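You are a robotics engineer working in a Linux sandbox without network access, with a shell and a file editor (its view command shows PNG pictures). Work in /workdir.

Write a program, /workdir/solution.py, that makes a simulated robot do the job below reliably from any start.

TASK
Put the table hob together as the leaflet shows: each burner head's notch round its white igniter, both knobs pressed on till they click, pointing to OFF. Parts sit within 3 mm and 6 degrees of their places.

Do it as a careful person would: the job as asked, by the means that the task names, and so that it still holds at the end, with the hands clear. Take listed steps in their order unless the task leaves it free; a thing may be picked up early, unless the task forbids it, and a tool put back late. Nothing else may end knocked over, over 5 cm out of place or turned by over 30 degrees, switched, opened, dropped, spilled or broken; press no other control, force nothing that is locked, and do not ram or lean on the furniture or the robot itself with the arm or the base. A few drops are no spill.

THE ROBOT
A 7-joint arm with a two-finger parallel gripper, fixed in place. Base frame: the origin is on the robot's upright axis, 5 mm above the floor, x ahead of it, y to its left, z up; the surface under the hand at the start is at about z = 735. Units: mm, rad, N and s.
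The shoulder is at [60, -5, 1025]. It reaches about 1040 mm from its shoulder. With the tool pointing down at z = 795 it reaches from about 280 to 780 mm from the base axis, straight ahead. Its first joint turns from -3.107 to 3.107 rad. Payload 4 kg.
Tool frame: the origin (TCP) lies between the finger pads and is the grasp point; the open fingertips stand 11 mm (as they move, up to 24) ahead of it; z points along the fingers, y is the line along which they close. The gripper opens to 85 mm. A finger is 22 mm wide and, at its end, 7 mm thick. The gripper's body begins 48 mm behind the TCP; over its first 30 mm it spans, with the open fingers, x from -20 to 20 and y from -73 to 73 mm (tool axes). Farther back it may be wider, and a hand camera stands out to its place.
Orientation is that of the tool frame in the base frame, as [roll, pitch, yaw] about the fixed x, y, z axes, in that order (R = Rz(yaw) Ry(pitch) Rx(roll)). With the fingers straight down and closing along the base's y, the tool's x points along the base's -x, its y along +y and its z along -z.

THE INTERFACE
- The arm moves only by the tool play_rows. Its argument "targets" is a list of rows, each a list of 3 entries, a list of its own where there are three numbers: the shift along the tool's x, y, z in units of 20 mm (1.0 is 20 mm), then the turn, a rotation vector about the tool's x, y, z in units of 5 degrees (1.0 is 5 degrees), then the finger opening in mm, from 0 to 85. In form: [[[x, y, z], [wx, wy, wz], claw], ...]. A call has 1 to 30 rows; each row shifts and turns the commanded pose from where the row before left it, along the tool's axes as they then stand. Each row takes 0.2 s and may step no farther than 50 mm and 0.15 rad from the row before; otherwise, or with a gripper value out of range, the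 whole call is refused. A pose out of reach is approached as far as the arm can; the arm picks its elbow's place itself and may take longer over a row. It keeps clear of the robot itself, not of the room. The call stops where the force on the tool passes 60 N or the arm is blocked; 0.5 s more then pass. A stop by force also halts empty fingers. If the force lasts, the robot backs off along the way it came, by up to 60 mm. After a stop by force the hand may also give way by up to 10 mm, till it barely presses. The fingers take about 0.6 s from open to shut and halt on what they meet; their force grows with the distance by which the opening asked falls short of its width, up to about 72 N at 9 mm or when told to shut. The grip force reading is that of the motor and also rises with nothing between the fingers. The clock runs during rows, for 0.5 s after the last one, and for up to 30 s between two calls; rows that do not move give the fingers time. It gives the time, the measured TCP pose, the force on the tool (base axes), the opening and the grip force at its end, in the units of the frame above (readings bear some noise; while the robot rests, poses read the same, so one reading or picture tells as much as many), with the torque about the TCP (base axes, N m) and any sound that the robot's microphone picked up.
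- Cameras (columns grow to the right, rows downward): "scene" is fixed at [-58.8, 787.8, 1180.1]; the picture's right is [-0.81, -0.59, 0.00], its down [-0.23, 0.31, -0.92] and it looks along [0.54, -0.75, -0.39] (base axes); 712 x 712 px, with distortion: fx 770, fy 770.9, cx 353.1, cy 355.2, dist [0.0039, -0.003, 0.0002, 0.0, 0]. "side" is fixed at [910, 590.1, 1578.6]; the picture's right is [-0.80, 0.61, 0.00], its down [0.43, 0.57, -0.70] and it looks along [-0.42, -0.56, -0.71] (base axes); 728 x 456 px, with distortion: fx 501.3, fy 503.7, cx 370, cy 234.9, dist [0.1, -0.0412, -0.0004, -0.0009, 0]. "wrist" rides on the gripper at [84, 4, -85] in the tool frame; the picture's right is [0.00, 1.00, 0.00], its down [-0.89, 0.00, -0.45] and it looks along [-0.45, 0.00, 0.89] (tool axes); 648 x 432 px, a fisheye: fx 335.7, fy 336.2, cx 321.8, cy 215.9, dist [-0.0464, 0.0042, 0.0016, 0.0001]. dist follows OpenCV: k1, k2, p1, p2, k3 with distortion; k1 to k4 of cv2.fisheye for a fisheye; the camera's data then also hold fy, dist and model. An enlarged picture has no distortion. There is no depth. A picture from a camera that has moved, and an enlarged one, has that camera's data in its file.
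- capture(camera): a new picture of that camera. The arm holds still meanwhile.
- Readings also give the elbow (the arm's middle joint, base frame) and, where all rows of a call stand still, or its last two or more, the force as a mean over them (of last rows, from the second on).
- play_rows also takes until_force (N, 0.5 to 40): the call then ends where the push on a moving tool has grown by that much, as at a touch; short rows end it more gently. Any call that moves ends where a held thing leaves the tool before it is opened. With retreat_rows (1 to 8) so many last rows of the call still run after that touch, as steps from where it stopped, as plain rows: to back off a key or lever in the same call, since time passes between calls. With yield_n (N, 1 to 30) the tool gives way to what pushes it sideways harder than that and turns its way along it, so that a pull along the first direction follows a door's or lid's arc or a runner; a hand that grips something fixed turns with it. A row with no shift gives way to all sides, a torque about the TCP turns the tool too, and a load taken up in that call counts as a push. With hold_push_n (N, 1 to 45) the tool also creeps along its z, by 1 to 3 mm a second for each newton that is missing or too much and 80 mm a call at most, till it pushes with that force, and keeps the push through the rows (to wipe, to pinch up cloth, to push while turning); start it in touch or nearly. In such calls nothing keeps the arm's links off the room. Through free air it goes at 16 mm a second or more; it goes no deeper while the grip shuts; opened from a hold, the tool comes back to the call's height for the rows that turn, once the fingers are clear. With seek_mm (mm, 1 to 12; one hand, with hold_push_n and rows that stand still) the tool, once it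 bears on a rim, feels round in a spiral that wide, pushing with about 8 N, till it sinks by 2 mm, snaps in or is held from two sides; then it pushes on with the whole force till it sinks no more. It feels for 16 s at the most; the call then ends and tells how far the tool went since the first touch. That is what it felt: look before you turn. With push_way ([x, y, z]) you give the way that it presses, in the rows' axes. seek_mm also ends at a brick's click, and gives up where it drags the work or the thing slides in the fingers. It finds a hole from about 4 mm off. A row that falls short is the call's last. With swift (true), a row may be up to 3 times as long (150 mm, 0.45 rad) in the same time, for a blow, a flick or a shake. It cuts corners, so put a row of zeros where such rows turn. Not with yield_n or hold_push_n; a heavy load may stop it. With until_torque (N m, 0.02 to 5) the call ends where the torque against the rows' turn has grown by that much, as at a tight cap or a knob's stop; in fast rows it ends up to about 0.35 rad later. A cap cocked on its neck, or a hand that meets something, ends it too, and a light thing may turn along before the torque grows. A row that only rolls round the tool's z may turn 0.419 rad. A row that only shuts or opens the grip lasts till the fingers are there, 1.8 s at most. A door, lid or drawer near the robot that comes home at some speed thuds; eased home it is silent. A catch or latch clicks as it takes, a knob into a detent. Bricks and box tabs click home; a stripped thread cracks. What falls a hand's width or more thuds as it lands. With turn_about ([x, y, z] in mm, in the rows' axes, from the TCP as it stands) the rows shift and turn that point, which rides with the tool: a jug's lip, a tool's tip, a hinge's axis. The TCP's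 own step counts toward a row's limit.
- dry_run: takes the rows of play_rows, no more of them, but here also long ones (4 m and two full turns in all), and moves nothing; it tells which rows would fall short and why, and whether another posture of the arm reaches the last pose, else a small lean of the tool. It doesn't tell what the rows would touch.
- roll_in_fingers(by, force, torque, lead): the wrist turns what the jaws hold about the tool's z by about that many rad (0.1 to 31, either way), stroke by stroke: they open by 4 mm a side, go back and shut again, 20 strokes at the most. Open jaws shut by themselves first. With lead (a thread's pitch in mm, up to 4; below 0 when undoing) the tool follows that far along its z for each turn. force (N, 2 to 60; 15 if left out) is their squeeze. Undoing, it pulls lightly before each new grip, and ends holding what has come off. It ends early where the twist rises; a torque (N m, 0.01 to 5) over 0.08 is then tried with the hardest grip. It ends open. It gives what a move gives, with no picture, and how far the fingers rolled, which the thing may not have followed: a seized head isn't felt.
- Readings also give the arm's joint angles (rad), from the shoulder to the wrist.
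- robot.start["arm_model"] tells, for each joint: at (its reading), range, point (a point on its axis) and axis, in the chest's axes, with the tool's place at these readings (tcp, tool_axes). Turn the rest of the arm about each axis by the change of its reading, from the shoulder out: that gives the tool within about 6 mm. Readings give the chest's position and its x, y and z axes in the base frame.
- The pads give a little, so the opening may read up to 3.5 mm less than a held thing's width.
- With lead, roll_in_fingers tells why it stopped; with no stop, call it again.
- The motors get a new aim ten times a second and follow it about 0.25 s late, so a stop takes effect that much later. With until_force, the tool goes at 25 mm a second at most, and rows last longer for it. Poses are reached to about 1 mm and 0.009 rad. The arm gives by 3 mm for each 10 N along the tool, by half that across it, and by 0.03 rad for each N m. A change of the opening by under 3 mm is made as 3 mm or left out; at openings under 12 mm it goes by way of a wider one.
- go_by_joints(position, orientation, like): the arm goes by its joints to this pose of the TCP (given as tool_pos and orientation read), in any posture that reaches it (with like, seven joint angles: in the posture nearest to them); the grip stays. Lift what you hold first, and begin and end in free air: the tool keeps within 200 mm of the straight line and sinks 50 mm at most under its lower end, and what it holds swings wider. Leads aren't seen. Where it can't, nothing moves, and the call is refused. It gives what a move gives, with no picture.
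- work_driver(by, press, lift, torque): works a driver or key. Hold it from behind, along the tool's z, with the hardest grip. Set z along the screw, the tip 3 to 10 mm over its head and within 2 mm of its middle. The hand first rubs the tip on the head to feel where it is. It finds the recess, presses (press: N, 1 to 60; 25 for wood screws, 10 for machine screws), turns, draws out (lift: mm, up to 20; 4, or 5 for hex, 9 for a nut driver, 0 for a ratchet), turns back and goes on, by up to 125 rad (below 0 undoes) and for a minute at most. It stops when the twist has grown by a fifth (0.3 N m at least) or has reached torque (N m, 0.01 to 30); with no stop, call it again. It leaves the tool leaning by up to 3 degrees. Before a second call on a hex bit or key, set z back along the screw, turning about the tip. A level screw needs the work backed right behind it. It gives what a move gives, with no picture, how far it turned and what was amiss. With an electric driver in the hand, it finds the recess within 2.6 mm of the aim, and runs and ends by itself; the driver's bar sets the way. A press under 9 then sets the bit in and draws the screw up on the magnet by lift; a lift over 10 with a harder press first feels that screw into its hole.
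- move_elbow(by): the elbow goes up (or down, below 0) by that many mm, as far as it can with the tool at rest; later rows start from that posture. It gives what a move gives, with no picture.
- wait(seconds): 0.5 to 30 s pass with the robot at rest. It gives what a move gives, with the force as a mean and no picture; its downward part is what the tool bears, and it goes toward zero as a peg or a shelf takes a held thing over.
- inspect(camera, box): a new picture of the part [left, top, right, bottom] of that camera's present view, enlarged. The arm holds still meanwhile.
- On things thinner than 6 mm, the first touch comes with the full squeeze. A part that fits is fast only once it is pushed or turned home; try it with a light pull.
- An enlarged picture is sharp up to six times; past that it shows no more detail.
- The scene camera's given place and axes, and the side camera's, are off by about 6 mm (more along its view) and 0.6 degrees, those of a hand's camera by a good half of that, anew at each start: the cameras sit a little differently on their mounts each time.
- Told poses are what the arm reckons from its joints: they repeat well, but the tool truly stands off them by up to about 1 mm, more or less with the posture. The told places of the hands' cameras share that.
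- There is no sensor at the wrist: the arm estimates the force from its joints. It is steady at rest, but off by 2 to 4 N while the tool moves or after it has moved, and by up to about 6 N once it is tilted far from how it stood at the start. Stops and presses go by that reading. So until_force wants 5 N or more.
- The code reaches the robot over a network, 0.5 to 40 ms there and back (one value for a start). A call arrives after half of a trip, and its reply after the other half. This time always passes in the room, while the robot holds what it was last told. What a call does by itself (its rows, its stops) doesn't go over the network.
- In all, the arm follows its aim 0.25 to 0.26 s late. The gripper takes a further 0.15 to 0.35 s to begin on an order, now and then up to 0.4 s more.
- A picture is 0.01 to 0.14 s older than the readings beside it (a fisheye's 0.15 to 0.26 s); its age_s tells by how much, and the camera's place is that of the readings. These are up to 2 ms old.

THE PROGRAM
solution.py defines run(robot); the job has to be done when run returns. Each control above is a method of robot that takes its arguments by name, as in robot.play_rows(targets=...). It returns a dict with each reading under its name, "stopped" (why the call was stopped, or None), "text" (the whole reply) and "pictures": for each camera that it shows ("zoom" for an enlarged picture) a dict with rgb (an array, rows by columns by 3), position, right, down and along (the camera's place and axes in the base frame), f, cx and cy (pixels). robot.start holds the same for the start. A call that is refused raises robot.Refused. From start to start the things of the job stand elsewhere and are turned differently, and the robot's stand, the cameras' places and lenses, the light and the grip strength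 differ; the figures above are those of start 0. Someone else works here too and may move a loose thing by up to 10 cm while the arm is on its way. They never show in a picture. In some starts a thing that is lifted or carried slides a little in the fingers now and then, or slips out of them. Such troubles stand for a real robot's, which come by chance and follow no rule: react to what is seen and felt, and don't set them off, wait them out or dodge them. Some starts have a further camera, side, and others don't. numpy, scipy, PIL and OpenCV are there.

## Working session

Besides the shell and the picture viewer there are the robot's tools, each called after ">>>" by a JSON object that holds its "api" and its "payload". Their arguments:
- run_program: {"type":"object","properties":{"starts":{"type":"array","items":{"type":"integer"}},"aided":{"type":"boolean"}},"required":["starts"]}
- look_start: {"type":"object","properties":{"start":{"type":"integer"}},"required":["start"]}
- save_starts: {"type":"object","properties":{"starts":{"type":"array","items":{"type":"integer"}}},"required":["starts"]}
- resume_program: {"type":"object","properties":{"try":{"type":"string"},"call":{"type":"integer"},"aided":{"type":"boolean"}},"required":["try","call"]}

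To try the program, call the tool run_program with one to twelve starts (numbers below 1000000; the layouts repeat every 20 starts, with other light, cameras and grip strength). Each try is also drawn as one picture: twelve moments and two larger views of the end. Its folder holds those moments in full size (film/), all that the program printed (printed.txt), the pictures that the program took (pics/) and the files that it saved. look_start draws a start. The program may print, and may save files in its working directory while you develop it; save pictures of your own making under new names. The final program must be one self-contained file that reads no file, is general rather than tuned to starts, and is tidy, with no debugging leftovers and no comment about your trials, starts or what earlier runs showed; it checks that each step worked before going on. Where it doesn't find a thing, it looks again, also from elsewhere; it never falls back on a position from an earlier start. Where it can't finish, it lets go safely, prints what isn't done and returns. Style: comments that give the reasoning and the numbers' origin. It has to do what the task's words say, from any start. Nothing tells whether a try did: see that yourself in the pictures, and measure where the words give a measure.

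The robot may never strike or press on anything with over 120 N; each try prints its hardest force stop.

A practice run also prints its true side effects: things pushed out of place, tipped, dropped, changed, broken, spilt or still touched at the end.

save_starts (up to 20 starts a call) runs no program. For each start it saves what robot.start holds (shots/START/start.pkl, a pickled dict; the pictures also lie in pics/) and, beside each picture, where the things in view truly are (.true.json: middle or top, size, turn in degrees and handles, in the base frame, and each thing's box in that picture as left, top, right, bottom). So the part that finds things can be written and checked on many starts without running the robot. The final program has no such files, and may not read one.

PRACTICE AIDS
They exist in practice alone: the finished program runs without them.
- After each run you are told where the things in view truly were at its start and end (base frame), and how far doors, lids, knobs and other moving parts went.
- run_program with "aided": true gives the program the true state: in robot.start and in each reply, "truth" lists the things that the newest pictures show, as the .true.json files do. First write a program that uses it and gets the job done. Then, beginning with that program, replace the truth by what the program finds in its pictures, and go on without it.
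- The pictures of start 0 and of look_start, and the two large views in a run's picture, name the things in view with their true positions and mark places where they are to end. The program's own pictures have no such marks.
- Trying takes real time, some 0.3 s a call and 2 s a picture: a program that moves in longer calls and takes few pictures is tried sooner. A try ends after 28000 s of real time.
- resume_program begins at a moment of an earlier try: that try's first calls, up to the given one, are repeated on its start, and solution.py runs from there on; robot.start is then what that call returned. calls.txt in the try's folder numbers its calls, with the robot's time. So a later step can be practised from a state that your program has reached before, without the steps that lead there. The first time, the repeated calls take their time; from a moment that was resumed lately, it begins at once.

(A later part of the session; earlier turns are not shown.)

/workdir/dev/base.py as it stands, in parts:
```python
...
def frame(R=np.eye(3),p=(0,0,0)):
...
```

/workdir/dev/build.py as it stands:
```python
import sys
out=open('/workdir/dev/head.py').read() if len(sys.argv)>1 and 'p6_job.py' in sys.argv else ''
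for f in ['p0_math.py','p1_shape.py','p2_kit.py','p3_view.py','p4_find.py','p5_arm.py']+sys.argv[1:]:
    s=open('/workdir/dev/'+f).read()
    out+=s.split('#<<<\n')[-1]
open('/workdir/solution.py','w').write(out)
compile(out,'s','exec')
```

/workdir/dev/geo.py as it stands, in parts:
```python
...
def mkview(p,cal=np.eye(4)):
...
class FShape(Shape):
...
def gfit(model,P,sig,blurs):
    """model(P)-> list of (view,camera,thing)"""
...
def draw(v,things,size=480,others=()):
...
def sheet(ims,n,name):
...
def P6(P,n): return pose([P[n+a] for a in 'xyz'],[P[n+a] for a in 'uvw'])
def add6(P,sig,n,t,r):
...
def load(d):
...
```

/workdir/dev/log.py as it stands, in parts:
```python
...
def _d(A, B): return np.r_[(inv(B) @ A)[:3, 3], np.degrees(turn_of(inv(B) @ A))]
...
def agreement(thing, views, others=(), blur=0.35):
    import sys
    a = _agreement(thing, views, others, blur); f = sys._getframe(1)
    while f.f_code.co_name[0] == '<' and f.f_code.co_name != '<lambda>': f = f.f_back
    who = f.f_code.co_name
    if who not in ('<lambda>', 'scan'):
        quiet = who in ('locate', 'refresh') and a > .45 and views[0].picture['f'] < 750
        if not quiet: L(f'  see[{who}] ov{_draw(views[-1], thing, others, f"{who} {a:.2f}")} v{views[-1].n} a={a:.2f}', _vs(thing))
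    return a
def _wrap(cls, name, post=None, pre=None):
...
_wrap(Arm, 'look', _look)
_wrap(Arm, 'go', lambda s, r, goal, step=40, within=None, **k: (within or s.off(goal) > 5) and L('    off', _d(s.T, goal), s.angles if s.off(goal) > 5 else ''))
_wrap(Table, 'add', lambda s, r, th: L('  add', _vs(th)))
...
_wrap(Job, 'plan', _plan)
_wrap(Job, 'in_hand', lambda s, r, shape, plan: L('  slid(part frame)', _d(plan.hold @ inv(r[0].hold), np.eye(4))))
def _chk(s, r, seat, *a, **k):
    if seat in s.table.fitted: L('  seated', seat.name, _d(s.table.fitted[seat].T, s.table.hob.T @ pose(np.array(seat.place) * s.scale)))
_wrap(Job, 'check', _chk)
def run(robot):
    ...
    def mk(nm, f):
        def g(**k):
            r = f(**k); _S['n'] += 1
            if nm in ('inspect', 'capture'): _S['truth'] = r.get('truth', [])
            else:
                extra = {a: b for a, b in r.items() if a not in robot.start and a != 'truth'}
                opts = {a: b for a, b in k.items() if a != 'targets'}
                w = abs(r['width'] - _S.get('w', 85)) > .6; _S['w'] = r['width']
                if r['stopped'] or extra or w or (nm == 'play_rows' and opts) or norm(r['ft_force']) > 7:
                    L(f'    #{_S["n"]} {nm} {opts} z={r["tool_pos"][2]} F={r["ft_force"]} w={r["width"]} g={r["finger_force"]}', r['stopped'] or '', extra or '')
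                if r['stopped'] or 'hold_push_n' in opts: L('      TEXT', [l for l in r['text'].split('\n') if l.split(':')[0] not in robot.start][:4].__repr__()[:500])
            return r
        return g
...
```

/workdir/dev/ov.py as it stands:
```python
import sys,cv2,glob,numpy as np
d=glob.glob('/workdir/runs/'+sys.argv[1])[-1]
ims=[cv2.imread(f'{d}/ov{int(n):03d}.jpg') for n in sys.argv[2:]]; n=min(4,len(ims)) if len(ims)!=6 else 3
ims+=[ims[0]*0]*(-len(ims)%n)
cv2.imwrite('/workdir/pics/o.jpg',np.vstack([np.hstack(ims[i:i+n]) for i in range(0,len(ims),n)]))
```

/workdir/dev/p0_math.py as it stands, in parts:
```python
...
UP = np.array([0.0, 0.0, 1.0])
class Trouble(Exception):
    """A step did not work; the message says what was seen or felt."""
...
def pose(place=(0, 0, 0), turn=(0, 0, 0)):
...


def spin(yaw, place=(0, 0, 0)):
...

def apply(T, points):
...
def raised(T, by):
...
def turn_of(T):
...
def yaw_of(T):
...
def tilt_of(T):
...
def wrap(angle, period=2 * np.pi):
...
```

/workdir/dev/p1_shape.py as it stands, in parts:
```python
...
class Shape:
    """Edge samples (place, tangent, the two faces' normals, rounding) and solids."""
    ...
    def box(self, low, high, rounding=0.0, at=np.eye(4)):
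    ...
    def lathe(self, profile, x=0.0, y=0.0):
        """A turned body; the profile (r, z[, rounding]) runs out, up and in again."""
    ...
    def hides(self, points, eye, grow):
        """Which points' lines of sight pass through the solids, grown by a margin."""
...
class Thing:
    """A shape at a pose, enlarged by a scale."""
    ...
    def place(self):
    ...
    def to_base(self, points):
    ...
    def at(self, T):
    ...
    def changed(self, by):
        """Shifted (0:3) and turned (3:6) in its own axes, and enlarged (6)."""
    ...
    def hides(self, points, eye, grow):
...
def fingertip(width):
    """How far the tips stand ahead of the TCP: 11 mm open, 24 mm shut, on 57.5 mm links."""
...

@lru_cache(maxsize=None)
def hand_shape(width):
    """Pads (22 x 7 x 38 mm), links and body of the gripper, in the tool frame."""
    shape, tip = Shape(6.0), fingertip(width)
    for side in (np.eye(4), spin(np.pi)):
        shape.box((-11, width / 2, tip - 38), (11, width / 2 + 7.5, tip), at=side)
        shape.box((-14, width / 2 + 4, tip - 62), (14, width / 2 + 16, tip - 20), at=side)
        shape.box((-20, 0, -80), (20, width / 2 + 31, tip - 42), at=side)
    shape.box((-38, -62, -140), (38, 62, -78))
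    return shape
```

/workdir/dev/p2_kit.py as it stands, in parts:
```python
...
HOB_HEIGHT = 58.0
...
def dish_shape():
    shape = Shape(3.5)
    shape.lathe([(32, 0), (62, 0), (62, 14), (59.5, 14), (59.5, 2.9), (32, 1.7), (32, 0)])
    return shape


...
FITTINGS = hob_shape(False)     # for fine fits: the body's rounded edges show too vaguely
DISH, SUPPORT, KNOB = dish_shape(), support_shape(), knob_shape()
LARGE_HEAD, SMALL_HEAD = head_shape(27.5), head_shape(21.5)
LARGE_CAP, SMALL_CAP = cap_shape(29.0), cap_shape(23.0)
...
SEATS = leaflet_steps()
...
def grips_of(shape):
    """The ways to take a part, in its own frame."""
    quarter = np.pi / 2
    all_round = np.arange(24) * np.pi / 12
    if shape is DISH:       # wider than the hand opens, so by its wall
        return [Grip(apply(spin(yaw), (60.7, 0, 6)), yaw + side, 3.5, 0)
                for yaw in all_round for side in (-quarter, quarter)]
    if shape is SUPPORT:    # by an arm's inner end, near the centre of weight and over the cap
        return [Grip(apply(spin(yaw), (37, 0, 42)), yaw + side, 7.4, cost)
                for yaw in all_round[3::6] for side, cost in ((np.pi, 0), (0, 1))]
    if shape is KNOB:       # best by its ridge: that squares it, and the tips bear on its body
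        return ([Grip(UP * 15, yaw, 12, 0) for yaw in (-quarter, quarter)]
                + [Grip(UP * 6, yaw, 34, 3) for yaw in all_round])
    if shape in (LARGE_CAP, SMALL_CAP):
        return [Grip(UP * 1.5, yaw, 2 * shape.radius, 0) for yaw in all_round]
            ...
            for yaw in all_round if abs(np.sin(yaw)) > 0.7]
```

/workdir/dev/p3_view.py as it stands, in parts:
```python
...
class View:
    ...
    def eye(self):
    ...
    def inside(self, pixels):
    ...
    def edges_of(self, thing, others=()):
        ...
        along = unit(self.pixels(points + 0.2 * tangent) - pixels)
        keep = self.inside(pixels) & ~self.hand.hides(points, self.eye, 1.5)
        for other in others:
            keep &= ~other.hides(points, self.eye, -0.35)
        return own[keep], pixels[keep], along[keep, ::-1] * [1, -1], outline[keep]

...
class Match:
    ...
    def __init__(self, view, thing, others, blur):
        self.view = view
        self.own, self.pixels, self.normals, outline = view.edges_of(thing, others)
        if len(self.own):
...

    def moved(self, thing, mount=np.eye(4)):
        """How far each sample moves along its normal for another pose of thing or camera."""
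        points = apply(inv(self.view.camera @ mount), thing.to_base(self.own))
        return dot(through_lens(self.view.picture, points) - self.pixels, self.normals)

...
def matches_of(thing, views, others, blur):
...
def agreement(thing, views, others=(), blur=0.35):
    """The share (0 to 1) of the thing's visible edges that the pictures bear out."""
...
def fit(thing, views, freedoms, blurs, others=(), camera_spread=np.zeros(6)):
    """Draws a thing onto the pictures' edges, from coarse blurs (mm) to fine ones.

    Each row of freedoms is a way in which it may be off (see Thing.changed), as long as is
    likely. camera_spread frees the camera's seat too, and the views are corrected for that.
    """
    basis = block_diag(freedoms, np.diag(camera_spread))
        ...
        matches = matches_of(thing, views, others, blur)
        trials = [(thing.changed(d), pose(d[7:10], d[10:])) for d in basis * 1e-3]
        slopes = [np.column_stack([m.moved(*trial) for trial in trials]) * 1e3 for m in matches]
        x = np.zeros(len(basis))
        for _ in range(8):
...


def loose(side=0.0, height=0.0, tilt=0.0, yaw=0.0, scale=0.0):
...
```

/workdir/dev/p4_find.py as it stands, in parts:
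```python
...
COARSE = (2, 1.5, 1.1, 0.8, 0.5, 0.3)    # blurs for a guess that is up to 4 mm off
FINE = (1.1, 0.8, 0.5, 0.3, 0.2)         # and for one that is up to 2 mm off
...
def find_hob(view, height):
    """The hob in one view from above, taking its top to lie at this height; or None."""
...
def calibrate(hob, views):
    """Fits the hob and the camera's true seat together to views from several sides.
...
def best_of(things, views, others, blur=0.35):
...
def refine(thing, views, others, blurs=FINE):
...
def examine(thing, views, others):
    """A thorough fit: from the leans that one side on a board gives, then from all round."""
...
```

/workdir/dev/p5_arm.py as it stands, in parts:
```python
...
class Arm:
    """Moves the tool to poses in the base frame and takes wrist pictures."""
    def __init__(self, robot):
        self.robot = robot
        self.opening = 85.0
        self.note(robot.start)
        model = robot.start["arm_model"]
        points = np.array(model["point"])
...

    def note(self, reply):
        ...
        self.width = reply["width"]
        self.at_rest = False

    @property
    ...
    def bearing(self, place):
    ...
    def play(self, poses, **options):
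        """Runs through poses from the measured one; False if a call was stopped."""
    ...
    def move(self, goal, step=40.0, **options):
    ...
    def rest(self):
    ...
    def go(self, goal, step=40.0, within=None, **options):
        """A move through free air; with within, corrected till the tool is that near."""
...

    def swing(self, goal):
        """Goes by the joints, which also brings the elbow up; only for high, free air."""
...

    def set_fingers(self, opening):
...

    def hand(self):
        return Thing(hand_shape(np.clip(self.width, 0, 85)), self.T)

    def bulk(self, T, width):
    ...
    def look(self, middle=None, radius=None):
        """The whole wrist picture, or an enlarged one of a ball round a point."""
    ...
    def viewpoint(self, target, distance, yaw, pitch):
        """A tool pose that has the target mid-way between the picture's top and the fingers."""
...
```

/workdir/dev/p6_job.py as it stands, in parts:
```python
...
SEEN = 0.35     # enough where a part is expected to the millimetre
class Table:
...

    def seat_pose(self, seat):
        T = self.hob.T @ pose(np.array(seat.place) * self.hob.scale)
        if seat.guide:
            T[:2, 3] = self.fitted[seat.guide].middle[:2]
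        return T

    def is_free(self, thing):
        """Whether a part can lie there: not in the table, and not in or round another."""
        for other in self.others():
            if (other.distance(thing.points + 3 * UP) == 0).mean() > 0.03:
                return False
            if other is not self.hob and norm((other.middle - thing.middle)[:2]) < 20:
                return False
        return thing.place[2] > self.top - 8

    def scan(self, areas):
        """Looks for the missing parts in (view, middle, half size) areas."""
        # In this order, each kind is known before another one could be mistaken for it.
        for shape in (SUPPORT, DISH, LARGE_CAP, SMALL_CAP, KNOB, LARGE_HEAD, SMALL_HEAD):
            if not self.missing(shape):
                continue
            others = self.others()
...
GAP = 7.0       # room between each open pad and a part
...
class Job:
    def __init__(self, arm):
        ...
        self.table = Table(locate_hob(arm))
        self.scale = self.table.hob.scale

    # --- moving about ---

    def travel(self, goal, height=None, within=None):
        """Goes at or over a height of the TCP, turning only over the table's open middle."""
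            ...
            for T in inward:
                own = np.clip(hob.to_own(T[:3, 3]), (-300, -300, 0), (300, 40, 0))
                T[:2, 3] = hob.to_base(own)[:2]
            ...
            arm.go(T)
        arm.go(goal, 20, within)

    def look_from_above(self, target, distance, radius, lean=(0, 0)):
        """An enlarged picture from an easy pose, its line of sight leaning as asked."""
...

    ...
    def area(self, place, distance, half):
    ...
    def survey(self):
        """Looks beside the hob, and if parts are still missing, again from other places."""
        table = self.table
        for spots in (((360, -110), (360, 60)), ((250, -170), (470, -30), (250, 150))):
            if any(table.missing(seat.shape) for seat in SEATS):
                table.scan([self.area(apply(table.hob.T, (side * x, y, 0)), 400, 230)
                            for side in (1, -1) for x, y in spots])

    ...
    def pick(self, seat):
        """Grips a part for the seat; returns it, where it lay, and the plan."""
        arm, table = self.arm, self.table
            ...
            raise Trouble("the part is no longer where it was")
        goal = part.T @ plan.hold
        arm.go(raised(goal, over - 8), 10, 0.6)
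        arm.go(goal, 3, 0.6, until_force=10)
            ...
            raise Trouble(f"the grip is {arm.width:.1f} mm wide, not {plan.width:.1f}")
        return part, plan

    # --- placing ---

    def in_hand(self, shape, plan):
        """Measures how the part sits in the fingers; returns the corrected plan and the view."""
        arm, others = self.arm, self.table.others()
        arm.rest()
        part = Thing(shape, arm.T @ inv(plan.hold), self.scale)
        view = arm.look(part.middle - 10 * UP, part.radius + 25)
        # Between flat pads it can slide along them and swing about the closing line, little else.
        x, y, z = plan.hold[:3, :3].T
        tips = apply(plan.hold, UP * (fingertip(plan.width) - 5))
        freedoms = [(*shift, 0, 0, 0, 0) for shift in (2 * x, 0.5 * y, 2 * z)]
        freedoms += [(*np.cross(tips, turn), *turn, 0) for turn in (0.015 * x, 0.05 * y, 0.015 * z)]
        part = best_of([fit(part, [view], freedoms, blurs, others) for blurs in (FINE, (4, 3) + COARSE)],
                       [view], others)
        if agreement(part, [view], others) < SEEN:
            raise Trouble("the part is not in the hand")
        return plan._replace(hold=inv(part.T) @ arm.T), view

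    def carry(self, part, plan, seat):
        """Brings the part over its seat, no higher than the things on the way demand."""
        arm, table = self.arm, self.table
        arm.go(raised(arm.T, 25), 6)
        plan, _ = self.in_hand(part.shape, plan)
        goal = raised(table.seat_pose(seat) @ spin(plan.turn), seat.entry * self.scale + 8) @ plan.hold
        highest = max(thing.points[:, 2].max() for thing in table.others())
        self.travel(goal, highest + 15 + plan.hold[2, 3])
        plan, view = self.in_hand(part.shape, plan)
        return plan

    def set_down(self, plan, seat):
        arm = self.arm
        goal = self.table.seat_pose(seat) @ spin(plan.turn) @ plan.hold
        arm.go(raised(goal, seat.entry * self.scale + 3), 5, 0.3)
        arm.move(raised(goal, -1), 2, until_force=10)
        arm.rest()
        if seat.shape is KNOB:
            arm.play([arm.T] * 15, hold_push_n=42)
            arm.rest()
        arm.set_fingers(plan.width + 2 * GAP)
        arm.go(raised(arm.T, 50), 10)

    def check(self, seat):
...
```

View /workdir/pics/o.jpg

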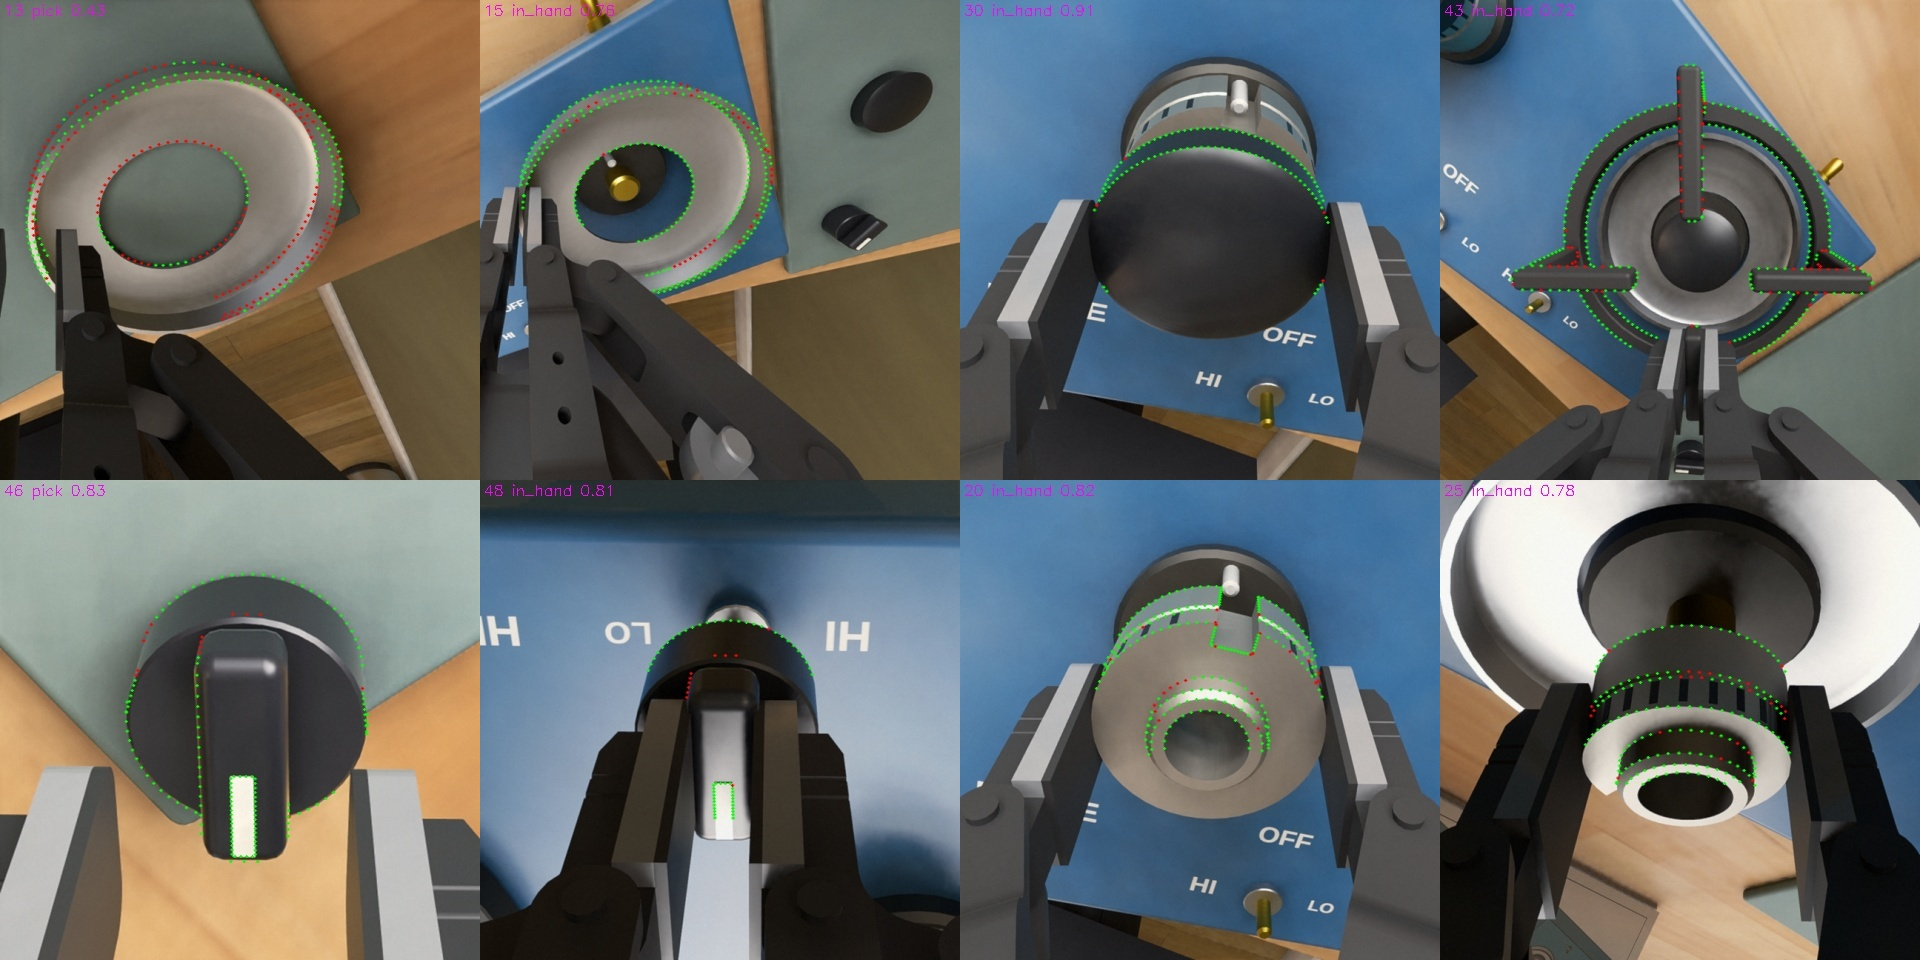

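```bash
cd /workdir/dev
python3 - <<'E'
s=open('p1_shape.py').read()
i=s.index('@lru_cache')
s=s[:i]+'''@lru_cache(maxsize=None)
def hand_shape(width):
    """Pads, fingers, links and palm of the gripper, in the tool frame."""
    shape, y, tip = Shape(7.0), width / 2, fingertip(width)
    link = pose((0, 12.7, -76.6), (-np.arcsin((y - 5.5) / 57.5), 0, 0))
    for side in (np.eye(4), spin(np.pi)):
        shape.box((-11, y, tip - 37.3), (11, y + 7, tip), at=side)
        shape.box((-8, y + 6, tip - 40), (8, y + 13, tip - 6), at=side)
        shape.box((-14, y + 1, tip - 50), (14, y + 30, tip - 31), at=side)
        shape.box((-20, -6, 0), (20, 30, 57.5), at=side @ link)
    shape.box((-38, -62, -140), (38, 62, -68))
    return shape


def open_pads():
    """The open pads' sharp edges: their tips are rounded off, and their backs are covered."""
    shape = Shape(1.0)
    for side in (np.eye(4), spin(np.pi)):
        shape.box((-11, 42.55, -26.3), (11, 49.05, 11), at=side)
    x, y, z = shape.edges[:, :3].T
    shape.edges = shape.edges[(z < 6) & ((x > 10.9) | (np.abs(y) < 42.6))]
    return shape


OPEN_PADS = open_pads()
'''
open('p1_shape.py','w').write(s)
s=open('p3_view.py').read()
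s=s.replace("""        keep = self.inside(pixels) & ~self.hand.hides(points, self.eye, 1.5)
""","""        keep = self.inside(pixels)
        if thing.shape is not OPEN_PADS:
            keep &= ~self.hand.hides(points, self.eye, 1.0)
""")
s=s.replace("""        self.view = view
        self.own,""","""        self.view, self.thing = view, thing
        self.own,""")
s=s.replace('''    def moved(self, thing, mount=np.eye(4)):
        """How far each sample moves along its normal for another pose of thing or camera."""
        points = apply(inv(self.view.camera @ mount), thing.to_base(self.own))
''','''    def moved(self, by):
        """How far each sample moves along its normal as thing (0:7) and camera (7:13) change."""
        thing = self.thing if self.thing.shape is OPEN_PADS else self.thing.changed(by)
        points = apply(inv(self.view.camera @ pose(by[7:10], by[10:])), thing.to_base(self.own))
''')
s=s.replace("""        trials = [(thing.changed(d), pose(d[7:10], d[10:])) for d in basis * 1e-3]
        slopes = [np.column_stack([m.moved(*trial) for trial in trials]) * 1e3 for m in matches]
""","""        if camera_spread.any():
            for view in views:
                matches += matches_of(Thing(OPEN_PADS, view.hand.T), [view], (), blur)
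        slopes = [np.column_stack([m.moved(1e-3 * by) for by in basis]) * 1e3 for m in matches]
""")
s=s.replace("""camera_spread frees the camera's seat too, and the views are corrected for that.
""","""camera_spread frees the camera's seat too: the open pads then count as well, since
    they tie the camera to the fingers, and the views are corrected.
""")
open('p3_view.py','w').write(s)
E
cat >> geo.py <<'E'
def loadv(d):
    P=pickle.load(open(glob.glob('/workdir/runs/'+d)[-1]+'/v.pkl','rb'))
    def get(n,cal=None):
        p=dict(P[n]); p['rgb']=cv2.imdecode(p['rgb'],1); return mkview(p,p['cal'] if cal is None else cal)
    return get
E
cat > t10.py <<'E'
from geo import *
from p4_find import *
g=loadv('009*'); I=np.eye(4)
print(g(30).picture['cal'][:3,3],turn_of(g(30).picture['cal'])*1000)
h=find_hob(g(0,I),793); V=[g(n,I) for n in range(1,16)]
h=calibrate(h,V); cal=inv(V[0].told)@V[0].camera
print(h.place,h.scale*360,np.degrees([yaw_of(h.T),tilt_of(h.T)]),cal[:3,3],turn_of(cal)*1000,np.array([agreement(h,[v]) for v in V]),np.array([agreement(Thing(OPEN_PADS,v.hand.T),[v]) for v in V]))
print([t for t in V[0].picture['truth'] if t['name']=='table hob'])
for k in range(0,15,3):
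    f=fit(Thing(FITTINGS,h.T,h.scale),V[k:k+3],loose(1,1,0,0.003),(.7,.5,.3,.2)); print('    ',f.place-h.place)
for sh,vs,p,y in((LARGE_HEAD,(32,33),(528.6,224.8,742),-141),(SMALL_HEAD,(38,39),(733,-307,734),-117),(LARGE_CAP,(44,45),(461,237,742),0),(DISH,(26,27),(388,-434,742),0),(SUPPORT,(60,61),(563,-432,742),34),(KNOB,(66,67),(321,185,743),145),(KNOB,(72,73),(367,-292,743),53)):
    W=[g(n,cal) for n in vs]; t=examine(Thing(sh,spin(np.radians(y),p),h.scale),W,[]); print(t.place,np.degrees(tilt_of(t.T)).round(1),[round(agreement(t,[v]),2) for v in W],[refine(t,[v],[]).place-t.place for v in W],fit(t,W,loose(2,2,.05,.05,.02),FINE).scale*360)
ims=[]
for n in (29,47,75,63):
    v=g(n,cal); im=v.picture['rgb'][:,:,::-1].copy(); yy,xx=np.mgrid[:648:3,:648:3]; p=v.picture
    pts=apply(v.camera,np.c_[(xx.ravel()-p['cx'])/p['f'],(yy.ravel()-p['cy'])/p['f'],np.ones(xx.size)]*400); m=v.hand.hides(pts,v.eye,1.)
    im[yy.ravel()[m],xx.ravel()[m]]=(0,0,255); ims.append(cv2.resize(im,(432,432),interpolation=cv2.INTER_AREA))
sheet(ims,4,'o.jpg')
E
python3 t10.py
```

```text
[ 3.44 -0.35  7.32] [-3.14  3.78  0.52]
[468.36 -20.17 788.49] 332.7445643948028 [-74.53   0.09] [ 3.38 -0.44  7.98] [-2.88  5.03 -4.47] [0.61 0.81 0.8  0.66 0.7  0.76 0.66 0.85 0.82 0.55 0.65 0.58 0.68 0.82 0.84] [0.94 0.   0.   0.69 0.   0.   0.91 0.   0.19 0.73 0.   0.   0.84 0.   0.  ]
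[{'name': 'table hob', 'centre': [451.0, -24.0, 773.0], 'size': [333.0, 222.0, 75.0], 'yaw': -74.0, 'tilt': 0, 'foot_top_z': [735.0, 810.0]}]
     [ 0.   -0.02  0.2 ]
     [-0.01 -0.04 -0.03]
     [0.1  0.08 0.02]
     [-0.41  0.12 -0.21]
     [ 0.16  0.02 -0.19]
[528.46 224.67 741.27] 0.3 [np.float64(0.83), np.float64(0.81)] [array([0.  , 0.02, 0.04]), array([ 0.03, -0.03,  0.06])] 332.8798513495068
[ 732.99 -306.95  733.31] 0.1 [np.float64(0.84), np.float64(0.83)] [array([ 0.26, -0.02, -1.26]), array([ 0.21,  0.07, -0.2 ])] 331.2981322429659
[460.87 237.35 742.08] 0.5 [np.float64(0.83), np.float64(0.86)] [array([-0.16,  0.14, -0.48]), array([-0.25, -0.42, -0.5 ])] 331.7115632443176
[ 388.32 -434.44  742.06] 1.4 [np.float64(0.86), np.float64(0.47)] [array([ 0.05, -0.03, -0.12]), array([-0.95, -0.18, -0.23])] 330.854499645895
[ 563.27 -432.22  741.15] 0.1 [np.float64(0.57), np.float64(0.63)] [array([ 0.28,  0.06, -0.14]), array([-0.22,  0.01, -0.11])] 330.66431544222445
[320.56 184.86 742.71] 1.2 [np.float64(0.84), np.float64(0.8)] [array([ 0.09,  0.38, -0.75]), array([-0.34, -0.66, -1.09])] 330.2748509685939
[ 367.05 -291.68  741.73] 0.6 [np.float64(0.83), np.float64(0.82)] [array([ 0.17,  0.03, -0.06]), array([-0.2 ,  0.04, -0.26])] 331.97849940073206
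```

View /workdir/pics/o.jpg

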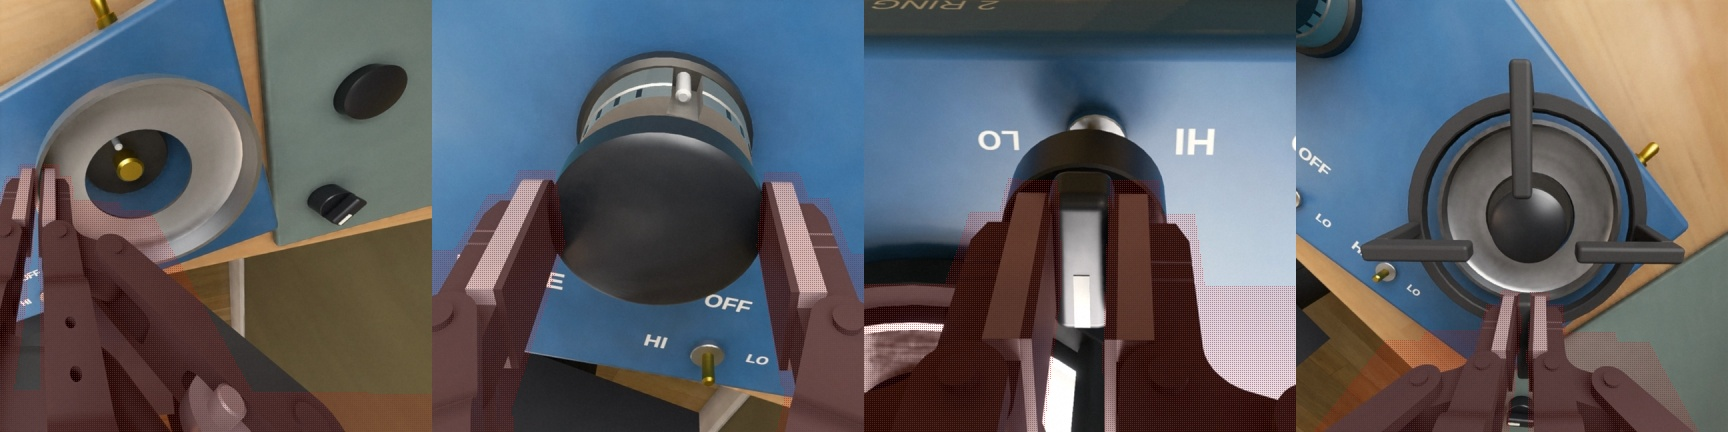

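```bash
cd /workdir/dev; cat > g6.py <<'E'
from geo import *
from p4_find import *
g=loadv('009*'); s=333/360
def dish(g):
    sh=FShape(3.); sh.lathe([(g.h,0),(g.R0,0),(g.R,g.H),(g.r,g.H),(g.r1,g.f1),(g.h,g.f0),(g.h,0),(g.h+1,0)]); return sh
ims=[]
V=[g(26),g(27)];cams=[v.camera for v in V]
for H,f1 in((13,3),(15,3),(15,5),(15,7),(16,6),(14,6)):
    P=dict(R=62,R0=62,r=59.5,r1=59.5,H=H,h=32,f0=1.7,f1=f1)
    sig={k:1. for k in P}; add6(P,sig,'_',2,0.0005); sig['_w']=0
    def model(P):
        th=Thing(dish(type('G',(),P)),pose((388.3,-434.4,741.6))@P6(P,'_'),s); return [(v,c,th) for c,v in zip(cams,V)]
    sig['R0']=sig['r1']=0; P['R0']=61.9;P['r1']=59.4
    P,L=gfit(model,P,sig,[.8,.5,.5,.35,.25,.2])
    print({k:round(float(v),2) for k,v in P.items() if k[0]!='_'},L[0][2].place,[round(agreement(L[0][2],[v]),2) for v in V])
    if H==15 and f1==5: ims=[cv2.resize(V[1].picture['rgb'][:,:,::-1],(1296,1296),interpolation=2)[120:960,30:980],draw(V[1],[L[0][2]],1296)[120:960,30:980]]
sheet(ims,2,'o.jpg')
E
python3 g6.py
```

```text
{'R': 61.73, 'R0': 61.9, 'r': 59.14, 'r1': 59.4, 'H': 12.33, 'h': 31.77, 'f0': 0.21, 'f1': -0.39} [ 388.3  -434.39  745.19] [np.float64(0.92), np.float64(0.67)]
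{'R': 61.73, 'R0': 61.9, 'r': 59.14, 'r1': 59.4, 'H': 15.48, 'h': 31.84, 'f0': 3.24, 'f1': 2.66} [ 388.3  -434.38  742.26] [np.float64(0.89), np.float64(0.63)]
{'R': 61.73, 'R0': 61.9, 'r': 59.14, 'r1': 59.4, 'H': 15.58, 'h': 31.84, 'f0': 3.33, 'f1': 2.85} [ 388.29 -434.38  742.16] [np.float64(0.88), np.float64(0.63)]
{'R': 61.74, 'R0': 61.9, 'r': 59.15, 'r1': 59.4, 'H': 15.67, 'h': 31.85, 'f0': 3.41, 'f1': 3.02} [ 388.29 -434.38  742.08] [np.float64(0.88), np.float64(0.64)]
{'R': 61.73, 'R0': 61.9, 'r': 59.14, 'r1': 59.4, 'H': 15.68, 'h': 31.85, 'f0': 3.41, 'f1': 2.98} [ 388.29 -434.38  742.08] [np.float64(0.88), np.float64(0.63)]
{'R': 61.74, 'R0': 61.9, 'r': 59.15, 'r1': 59.4, 'H': 15.57, 'h': 31.84, 'f0': 3.33, 'f1': 2.89} [ 388.29 -434.38  742.16] [np.float64(0.88), np.float64(0.63)]
```

View /workdir/pics/o.jpg

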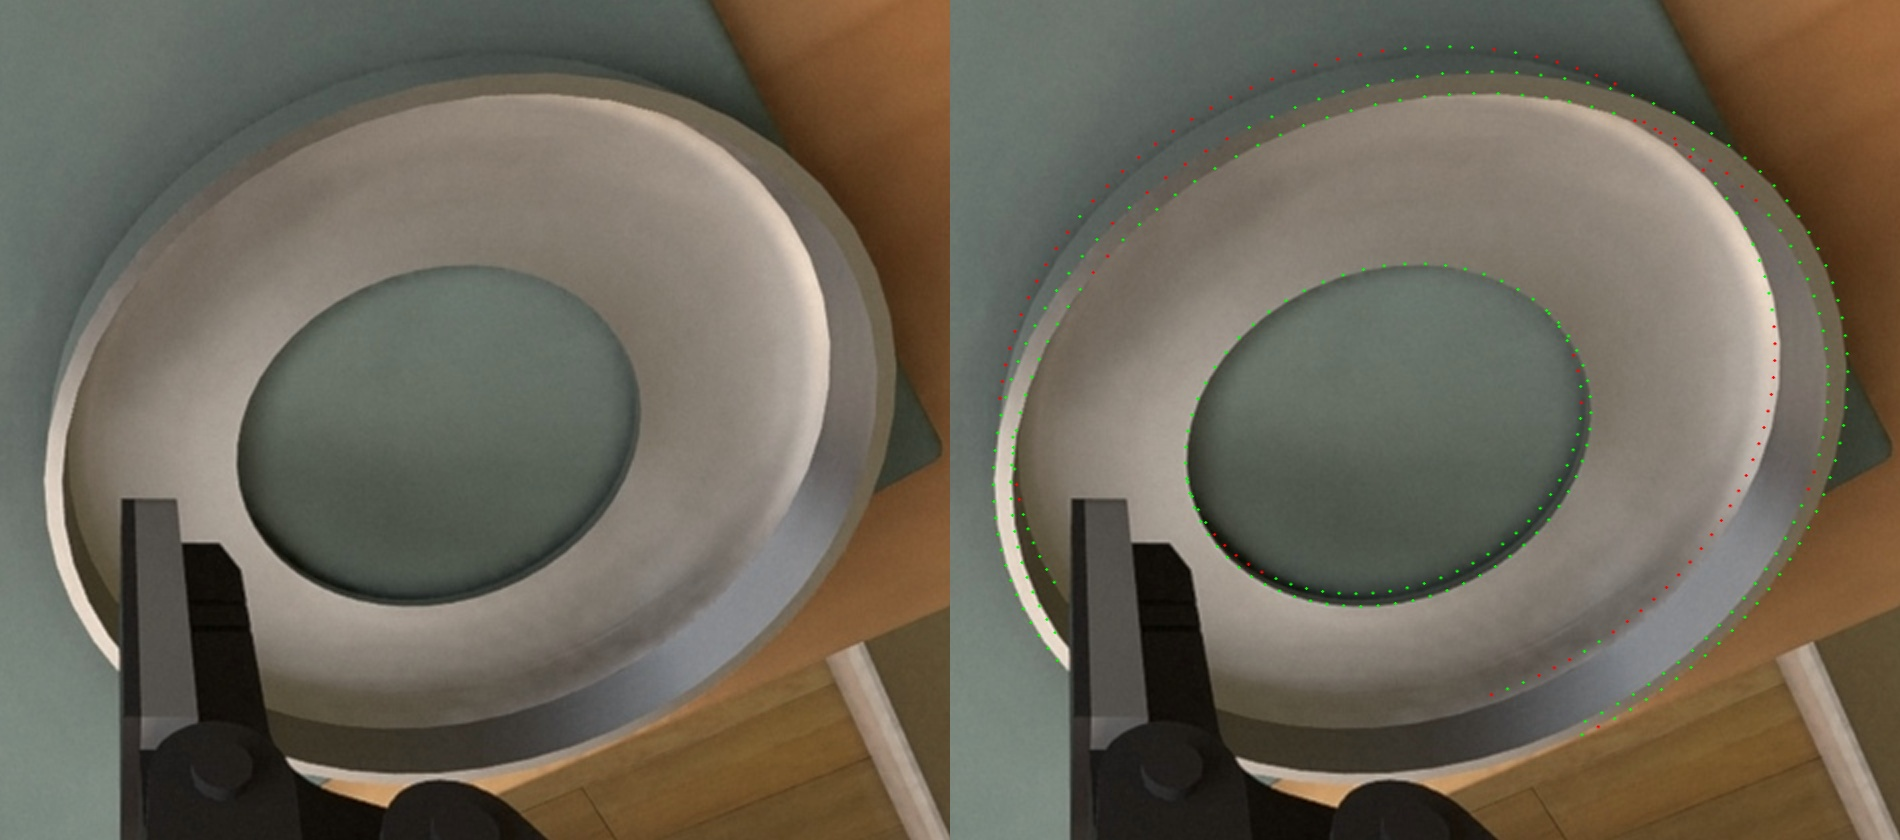

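```bash
cd /workdir/dev; cat > g7.py <<'E'
from geo import *
from p4_find import *
g=loadv('009*'); s=333/360
o=pickle.load(open('../runs/004_start16/views.pkl','rb'));Q=pickle.load(open('/tmp/P16b.pkl','rb'));cal=P6(Q,'c')
def dish(g):
    sh=FShape(3.); sh.lathe([(g.h0,0),(g.R0,0),(g.R,g.H),(g.r,g.H),(g.r1,g.f1),(g.h,g.f0),(g.h0,0),(g.h+1,0)]); return sh
for V,p,s in(([g(26),g(27)],(388.3,-434.4,743.5),s),([g(21),g(22)],(340.6,349.8,742.5),s),([g(29)],(491,-98.2,817),s),([g(28)],(387.7,-432.4,766.2),s),([mkview(o['drip dish'+str(k)],cal) for k in range(3)],(416,374.6,750.7),Q['s'])):
    cams=[v.camera for v in V]
    P=dict(R=61.8,R0=61.8,r=59.3,r1=59.3,H=14,h=31.9,h0=31.9,f0=1.8,f1=2.3)
    sig={k:1. for k in P}; add6(P,sig,'_',2,0.0005 if len(V)>1 else .01); sig['_w']=0; sig['h0']=.1
    if len(V)==1: sig['R']=0
    def model(P):
        th=Thing(dish(type('G',(),P)),pose(p)@P6(P,'_'),s); return [(v,c,th) for c,v in zip(cams,V)]
    P['R0']+=.01;P['r1']+=.01;P['h0']+=.01
    P,L=gfit(model,P,{k:v for k,v in sig.items() if k[0]=='_'},[1,.5,.3])
    P,L=gfit(model,P,sig,[.5,.5,.35,.25,.2])
    print({k:round(float(v),2) for k,v in P.items() if k[0]!='_'},L[0][2].place,[round(agreement(L[0][2],[v]),2) for v in V])
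E
python3 g7.py
```

```text
{'R': 61.73, 'R0': 61.35, 'r': 59.14, 'r1': 58.88, 'H': 12.51, 'h': 31.74, 'h0': 31.93, 'f0': 0.43, 'f1': 1.92} [ 388.29 -434.37  745.03] [np.float64(0.92), np.float64(0.76)]
{'R': 62.18, 'R0': 62.03, 'r': 59.56, 'r1': 59.14, 'H': 12.3, 'h': 31.99, 'h0': 32.0, 'f0': 0.22, 'f1': 2.24} [340.66 349.78 744.07] [np.float64(0.94), np.float64(0.9)]
{'R': 61.8, 'R0': 61.74, 'r': 59.27, 'r1': 58.79, 'H': 12.39, 'h': 31.73, 'h0': 31.95, 'f0': 0.42, 'f1': 2.39} [491.72 -97.92 819.28] [np.float64(0.8)]
{'R': 61.8, 'R0': 61.77, 'r': 59.24, 'r1': 58.88, 'H': 12.4, 'h': 31.77, 'h0': 31.95, 'f0': 0.38, 'f1': 2.22} [ 388.47 -432.22  768.45] [np.float64(0.78)]
{'R': 62.13, 'R0': 61.97, 'r': 59.51, 'r1': 59.27, 'H': 12.53, 'h': 31.95, 'h0': 31.99, 'f0': 0.21, 'f1': 1.97} [416.03 374.59 751.91] [np.float64(0.81), np.float64(0.86), np.float64(0.71)]
```

```bash
cd /workdir/dev; python3 - <<'E'
s=open('p2_kit.py').read()
s=s.replace("[(32, 0), (62, 0), (62, 14), (59.5, 14), (59.5, 2.9), (32, 1.7), (32, 0)]","[(31.9, 0), (62, 1.9), (62, 14.3), (59.4, 14.3), (59.1, 4.1), (31.9, 2.2), (31.9, 0)]")
s=s.replace("(60.7, 0, 6)), yaw + side, 3.5, 0)","(60.5, 0, 6.5)), yaw + side, 5, 0)")
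open('p2_kit.py','w').write(s)
s=open('p5_arm.py').read()
s=s.replace("""        self.opening = 85.0
""","""        self.opening = 85.0
        self.heard = ""
""")
s=s.replace("""        self.at_rest = False
""","""        self.heard += str(reply.get("heard", ""))
        self.at_rest = False
""")
i=s.index('    def go('); j=s.index('    def swing(')
s=s[:i]+'''    def go(self, goal, step=40.0, within=3.0, **options):
        """A move through free air, corrected till the tool is within that many mm."""
        for _ in range(4):
            if self.off(goal) < within:
                return
            if not self.move(goal, step, **options):
                raise Trouble(f"the arm was stopped ({self.reply['stopped']})")
            if within < 1:
                self.rest()
        if self.off(goal) > 4 * within:
            raise Trouble("the arm fell short of a pose")

    def off(self, goal):
        """How far the tool is from a pose, a turn counting at 40 mm from the TCP."""
        return max(norm(goal[:3, 3] - self.T[:3, 3]), 40 * norm(turn_of(inv(goal) @ self.T)))

'''+s[j:]
s=s.replace('''    def hand(self):
        return Thing(hand_shape(np.clip(self.width, 0, 85)), self.T)
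''','''    def holds_something(self):
        return self.width > self.opening + 1.5

    def hand(self):
        return Thing(hand_shape(np.clip(self.width, 0, 85)), self.T)
''')
open('p5_arm.py','w').write(s)

s=open('p6_job.py').read()
s=s.replace('''    def seat_pose(self, seat):
        T = self.hob.T @ pose(np.array(seat.place) * self.hob.scale)
        if seat.guide:
            T[:2, 3] = self.fitted[seat.guide].middle[:2]
        return T
''','''    def seat_pose(self, seat):
        return self.hob.T @ pose(np.array(seat.place) * self.hob.scale)

    def sits_well(self, part, seat):
        """The task allows 3 mm and 6 degrees; a third of that is left for errors of sight."""
        error = inv(self.seat_pose(seat)) @ part.T
        yaw = wrap(yaw_of(error), part.shape.period) if part.shape.period else 0
        return norm(error[:3, 3]) < 2 and np.hypot(yaw, tilt_of(error)) < np.radians(4)

    def follow_hob(self, guess, views, held=()):
        """Fits the hob anew and moves the fitted parts with it; False if it isn't there."""
        def carried(T):
            return {seat: part.at(T @ inv(self.hob.T) @ part.T) for seat, part in self.fitted.items()}

        others = [*carried(guess).values(), *held]
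        seen = fit(Thing(FITTINGS, guess, self.hob.scale), views, loose(3, 0.7, 0, 0.02), COARSE, others)
        if agreement(seen, views, others) < SEEN:
            return False
        self.fitted, self.hob = carried(seen.T), self.hob.at(seen.T)
        return True
''')
s=s.replace("(-300, -300, 0), (300, 40, 0)","(-300, -40, 0), (300, 40, 0)").replace("height=None, within=None):","height=None):").replace("arm.go(goal, 20, within)","arm.go(goal, 20)")
s=s.replace('''    def look_from_above(''','''    def straighten(self):
        """Brings the elbow back up, high over the hob, if it has wandered to a side."""
        arm, middle = self.arm, self.table.hob.to_base((0, -40, 0))
        if abs(arm.angles[2]) > 1.0:
            above = arm.viewpoint(middle, 400, arm.bearing(middle), 0.2)
            self.travel(above)
            arm.swing(above)

    def look_from_above(''')
i=s.index('    def in_hand(')
s=s[:i]+'''    def in_hand(self, shape, plan):
        """Measures how the part sits in the fingers, and corrects the plan for it."""
        arm, others = self.arm, self.table.others()
        arm.rest()
        if not arm.holds_something():
            raise Trouble("the part slipped out")
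        part = Thing(shape, arm.T @ inv(plan.hold), self.scale)
        views = [arm.look(part.middle, part.radius + 18)]
        # Between flat pads it can slide along them and swing about the closing line, little else.
        x, y, z = plan.hold[:3, :3].T
        tips = apply(plan.hold, UP * (fingertip(plan.width) - 5))
        freedoms = [(*shift, 0, 0, 0, 0) for shift in (2 * x, 0.5 * y, 2 * z)]
        freedoms += [(*np.cross(tips, turn), *turn, 0) for turn in (0.015 * x, 0.05 * y, 0.015 * z)]
        part = best_of([fit(part, views, freedoms, blurs, others) for blurs in (FINE, (4, 3) + COARSE)],
                       views, others)
        if agreement(part, views, others) < SEEN:
            raise Trouble("the part does not show in the hand as it was taken")
        return plan._replace(hold=inv(part.T) @ arm.T)

    def sight_hob(self, seat, held=()):
        """Fits the hob in the arm's present posture, whose errors then drop out."""
        arm, hob = self.arm, self.table.hob
        views = [arm.look(hob.to_base((0, -40, 0)), 170),
                 arm.look(hob.to_base(seat.place), seat.shape.radius + 20)]
        return views if self.table.follow_hob(hob.T, views, held) else None

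    def find_hob_again(self, held=()):
        table = self.table
        close = self.look_from_above(table.hob.to_base((0, -40, 0)), 380, 260)
        guess = find_hob(self.arm.look(), table.hob.place[2])
        if guess is None or not table.follow_hob(guess.T, [close], held):
            raise Trouble("the hob was lost from sight")

    def carry(self, plan, seat):
        """Brings the part over its seat; returns the plan and the part's pose once seated."""
        arm, table = self.arm, self.table
        arm.go(raised(arm.T, 25), 6)
        plan = self.in_hand(seat.shape, plan)
        highest = max(thing.points[:, 2].max() for thing in table.others())
        for _ in range(3):
            # From 45 mm up, the camera sees past the part to the stud or spindle under it.
            over = raised(table.seat_pose(seat) @ spin(plan.turn), seat.entry * self.scale + 45)
            self.travel(over @ plan.hold, highest + 15 + plan.hold[2, 3])
            plan = self.in_hand(seat.shape, plan)
            part = Thing(seat.shape, arm.T @ inv(plan.hold), self.scale)
            views = self.sight_hob(seat, [part])
            if views:
                goal = table.seat_pose(seat) @ spin(plan.turn)
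                if seat.guide:
                    guide = table.fitted[seat.guide]
                    seen = fit(guide, views, loose(1), FINE, table.others(guide) + [part])
                    goal[:2, 3] = seen.middle[:2]
                return plan, goal
            self.find_hob_again()
        raise Trouble("the seat was not found")

    def lower(self, goal):
        """Lowers the part till it bears; returns how far the tool stays over the goal."""
        # 2 mm a row: the arm's lag then adds under 10 N. The last millimetre presses with 3 N.
        self.arm.move(raised(goal, -1), 2, until_force=9)
        self.arm.rest()
        return self.arm.T[2, 3] - goal[2, 3]

    def press(self, force, **options):
        """Pushes straight down, and eases off again so that the hand won't lurch as it opens."""
        arm = self.arm
        down = (-UP @ arm.T[:3, :3]).tolist()
        arm.play([arm.T] * 15, hold_push_n=force, push_way=down, **options)
        arm.play([arm.T] * 8, hold_push_n=3, push_way=down)

    def set_down(self, plan, seat, goal):
        """Seats the held part and lets it go."""
        arm, entry = self.arm, seat.entry * self.scale
        arm.heard = ""
        for _ in range(3):
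            arm.go(raised(goal, entry + 9) @ plan.hold, 8, until_force=15)
            plan = self.in_hand(seat.shape, plan)
            seated = goal @ plan.hold
            arm.go(raised(seated, entry + 3), 5, 0.4)
            if self.lower(seated) > (entry - 2 if seat.shape is KNOB else 1.5):
                self.press(10, seek_mm=3)   # it bears on a rim: feel for the way in
            if seat.shape is KNOB and arm.T[2, 3] - seated[2, 3] < entry - 2:
                self.press(44)              # push fits take up to 36 N, and the reading errs by 4
            if ("snap" in arm.heard or "click" in arm.heard) if seat.shape is KNOB else arm.T[2, 3] - seated[2, 3] < 1.5:
                arm.set_fingers(plan.width + 2 * GAP)
                arm.go(raised(arm.T, 60), 10)
                return
        raise Trouble("the part would not go home")

    def check(self, seat):
        """Looks whether the part that was let go sits as the task asks."""
        table = self.table
        part = Thing(seat.shape, table.seat_pose(seat), self.scale)
        views = self.sight_hob(seat, [part])
        if views:
            part = refine(part.at(table.seat_pose(seat)), views, table.others(), COARSE)
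            table.fitted[seat] = part
            if agreement(part, views, table.others(part)) > SEEN and table.sits_well(part, seat):
                return
            del table.fitted[seat]
        raise Trouble("the part does not sit right")

    # --- the whole job ---

    def let_go(self):
        """Sets a held part down where it was taken from, and lifts the hand clear."""
        arm = self.arm
        if arm.holds_something() and arm.off(self.taken_at) > 5:
            self.travel(raised(self.taken_at, 45), self.table.top + 210)
            self.lower(self.taken_at)
        self.last_seen = arm.T[:3, 3]
        arm.set_fingers(arm.width + 2 * GAP)
        arm.move(raised(arm.T, 60), 10)

    def fit_part(self, seat):
        self.straighten()
        plan = self.pick(seat)
        plan, goal = self.carry(plan, seat)
        self.set_down(plan, seat, goal)
        self.check(seat)

    def run(self):
        self.survey()
        for seat in SEATS:
            for _ in range(4):
                try:
                    self.fit_part(seat)
                    break
                except Trouble as trouble:
                    print(f"{seat.name}: {trouble}")
                    self.let_go()
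            else:
                return


def run(robot):
    Job(Arm(robot)).run()
'''
s=s.replace('''        self.scale = self.table.hob.scale
''','''        self.scale = self.table.hob.scale
        self.taken_at = None    # the tool's pose at the last grip
        self.last_seen = None   # where a part was last lost from hand or sight
''')
s=s.replace('"""Grips a part for the seat; returns it, where it lay, and the plan."""','"""Grips a part for the seat, and returns the plan."""').replace("        return part, plan\n","        return plan\n")
s=s.replace("        goal = part.T @ plan.hold\n","        goal = self.taken_at = part.T @ plan.hold\n")
s=s.replace('''        table = self.table
        for spots in (''','''        table = self.table
        if self.last_seen is not None:
            view, middle, half = self.area(self.last_seen, 380, 190)
            table.scan([(view, middle + UP * rise * self.scale, half) for rise in (0, HOB_HEIGHT)])
        for spots in (''')
open('p6_job.py','w').write(s)
s=open('log.py').read()
s=s.replace("a not in robot.start and a != 'truth'}","a not in robot.start and a not in ('truth', 'mean force') and 'joints allow' not in a}\n                tw = abs(r['joint angles'][2]) > 1\n                if tw != _S.get('tw', False) or nm == 'go_by_joints': L(f'    #{_S[\"n\"]} {nm} twist', r['joint angles'], r['tool_pos'])\n                _S['tw'] = tw")
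s=s.replace("if r['stopped'] or 'hold_push_n' in opts: L('      TEXT', [l for l in r['text'].split('\\n') if l.split(':')[0] not in robot.start]","if r['stopped'] or 'seek_mm' in opts: L('      TEXT', [l for l in r['text'].split('\\n') if l.split(':')[0] not in r]")
s=s.replace("within=None, **k: (within or s.off(goal) > 5)","within=3, **k: (s.off(goal) > within)")
s=s.replace("inv(r[0].hold)","inv(r.hold)")
s=s.replace("_wrap(Job, 'check', _chk)","""_wrap(Table, 'sits_well', lambda s, r, part, seat: L('  seated', r, seat.name, _d(part.T, s.seat_pose(seat))))
_wrap(Table, 'follow_hob', lambda s, r, guess, *a: L('  hob moved', r, _d(s.hob.T, guess)))
_wrap(Job, 'lower', lambda s, r, goal: L('  lowered', _d(s.arm.T, goal)))""")
s=s.replace("quiet = who in ('locate', 'refresh') and a > .45 and views[0].picture['f'] < 750","quiet = who in ('locate', 'refresh') and a > .5 and views[0].picture['f'] < 800 or who == 'locate_hob' and a > .5")
open('log.py','w').write(s)
E
python3 build.py p6_job.py log.py
```

```text
(no output)
```

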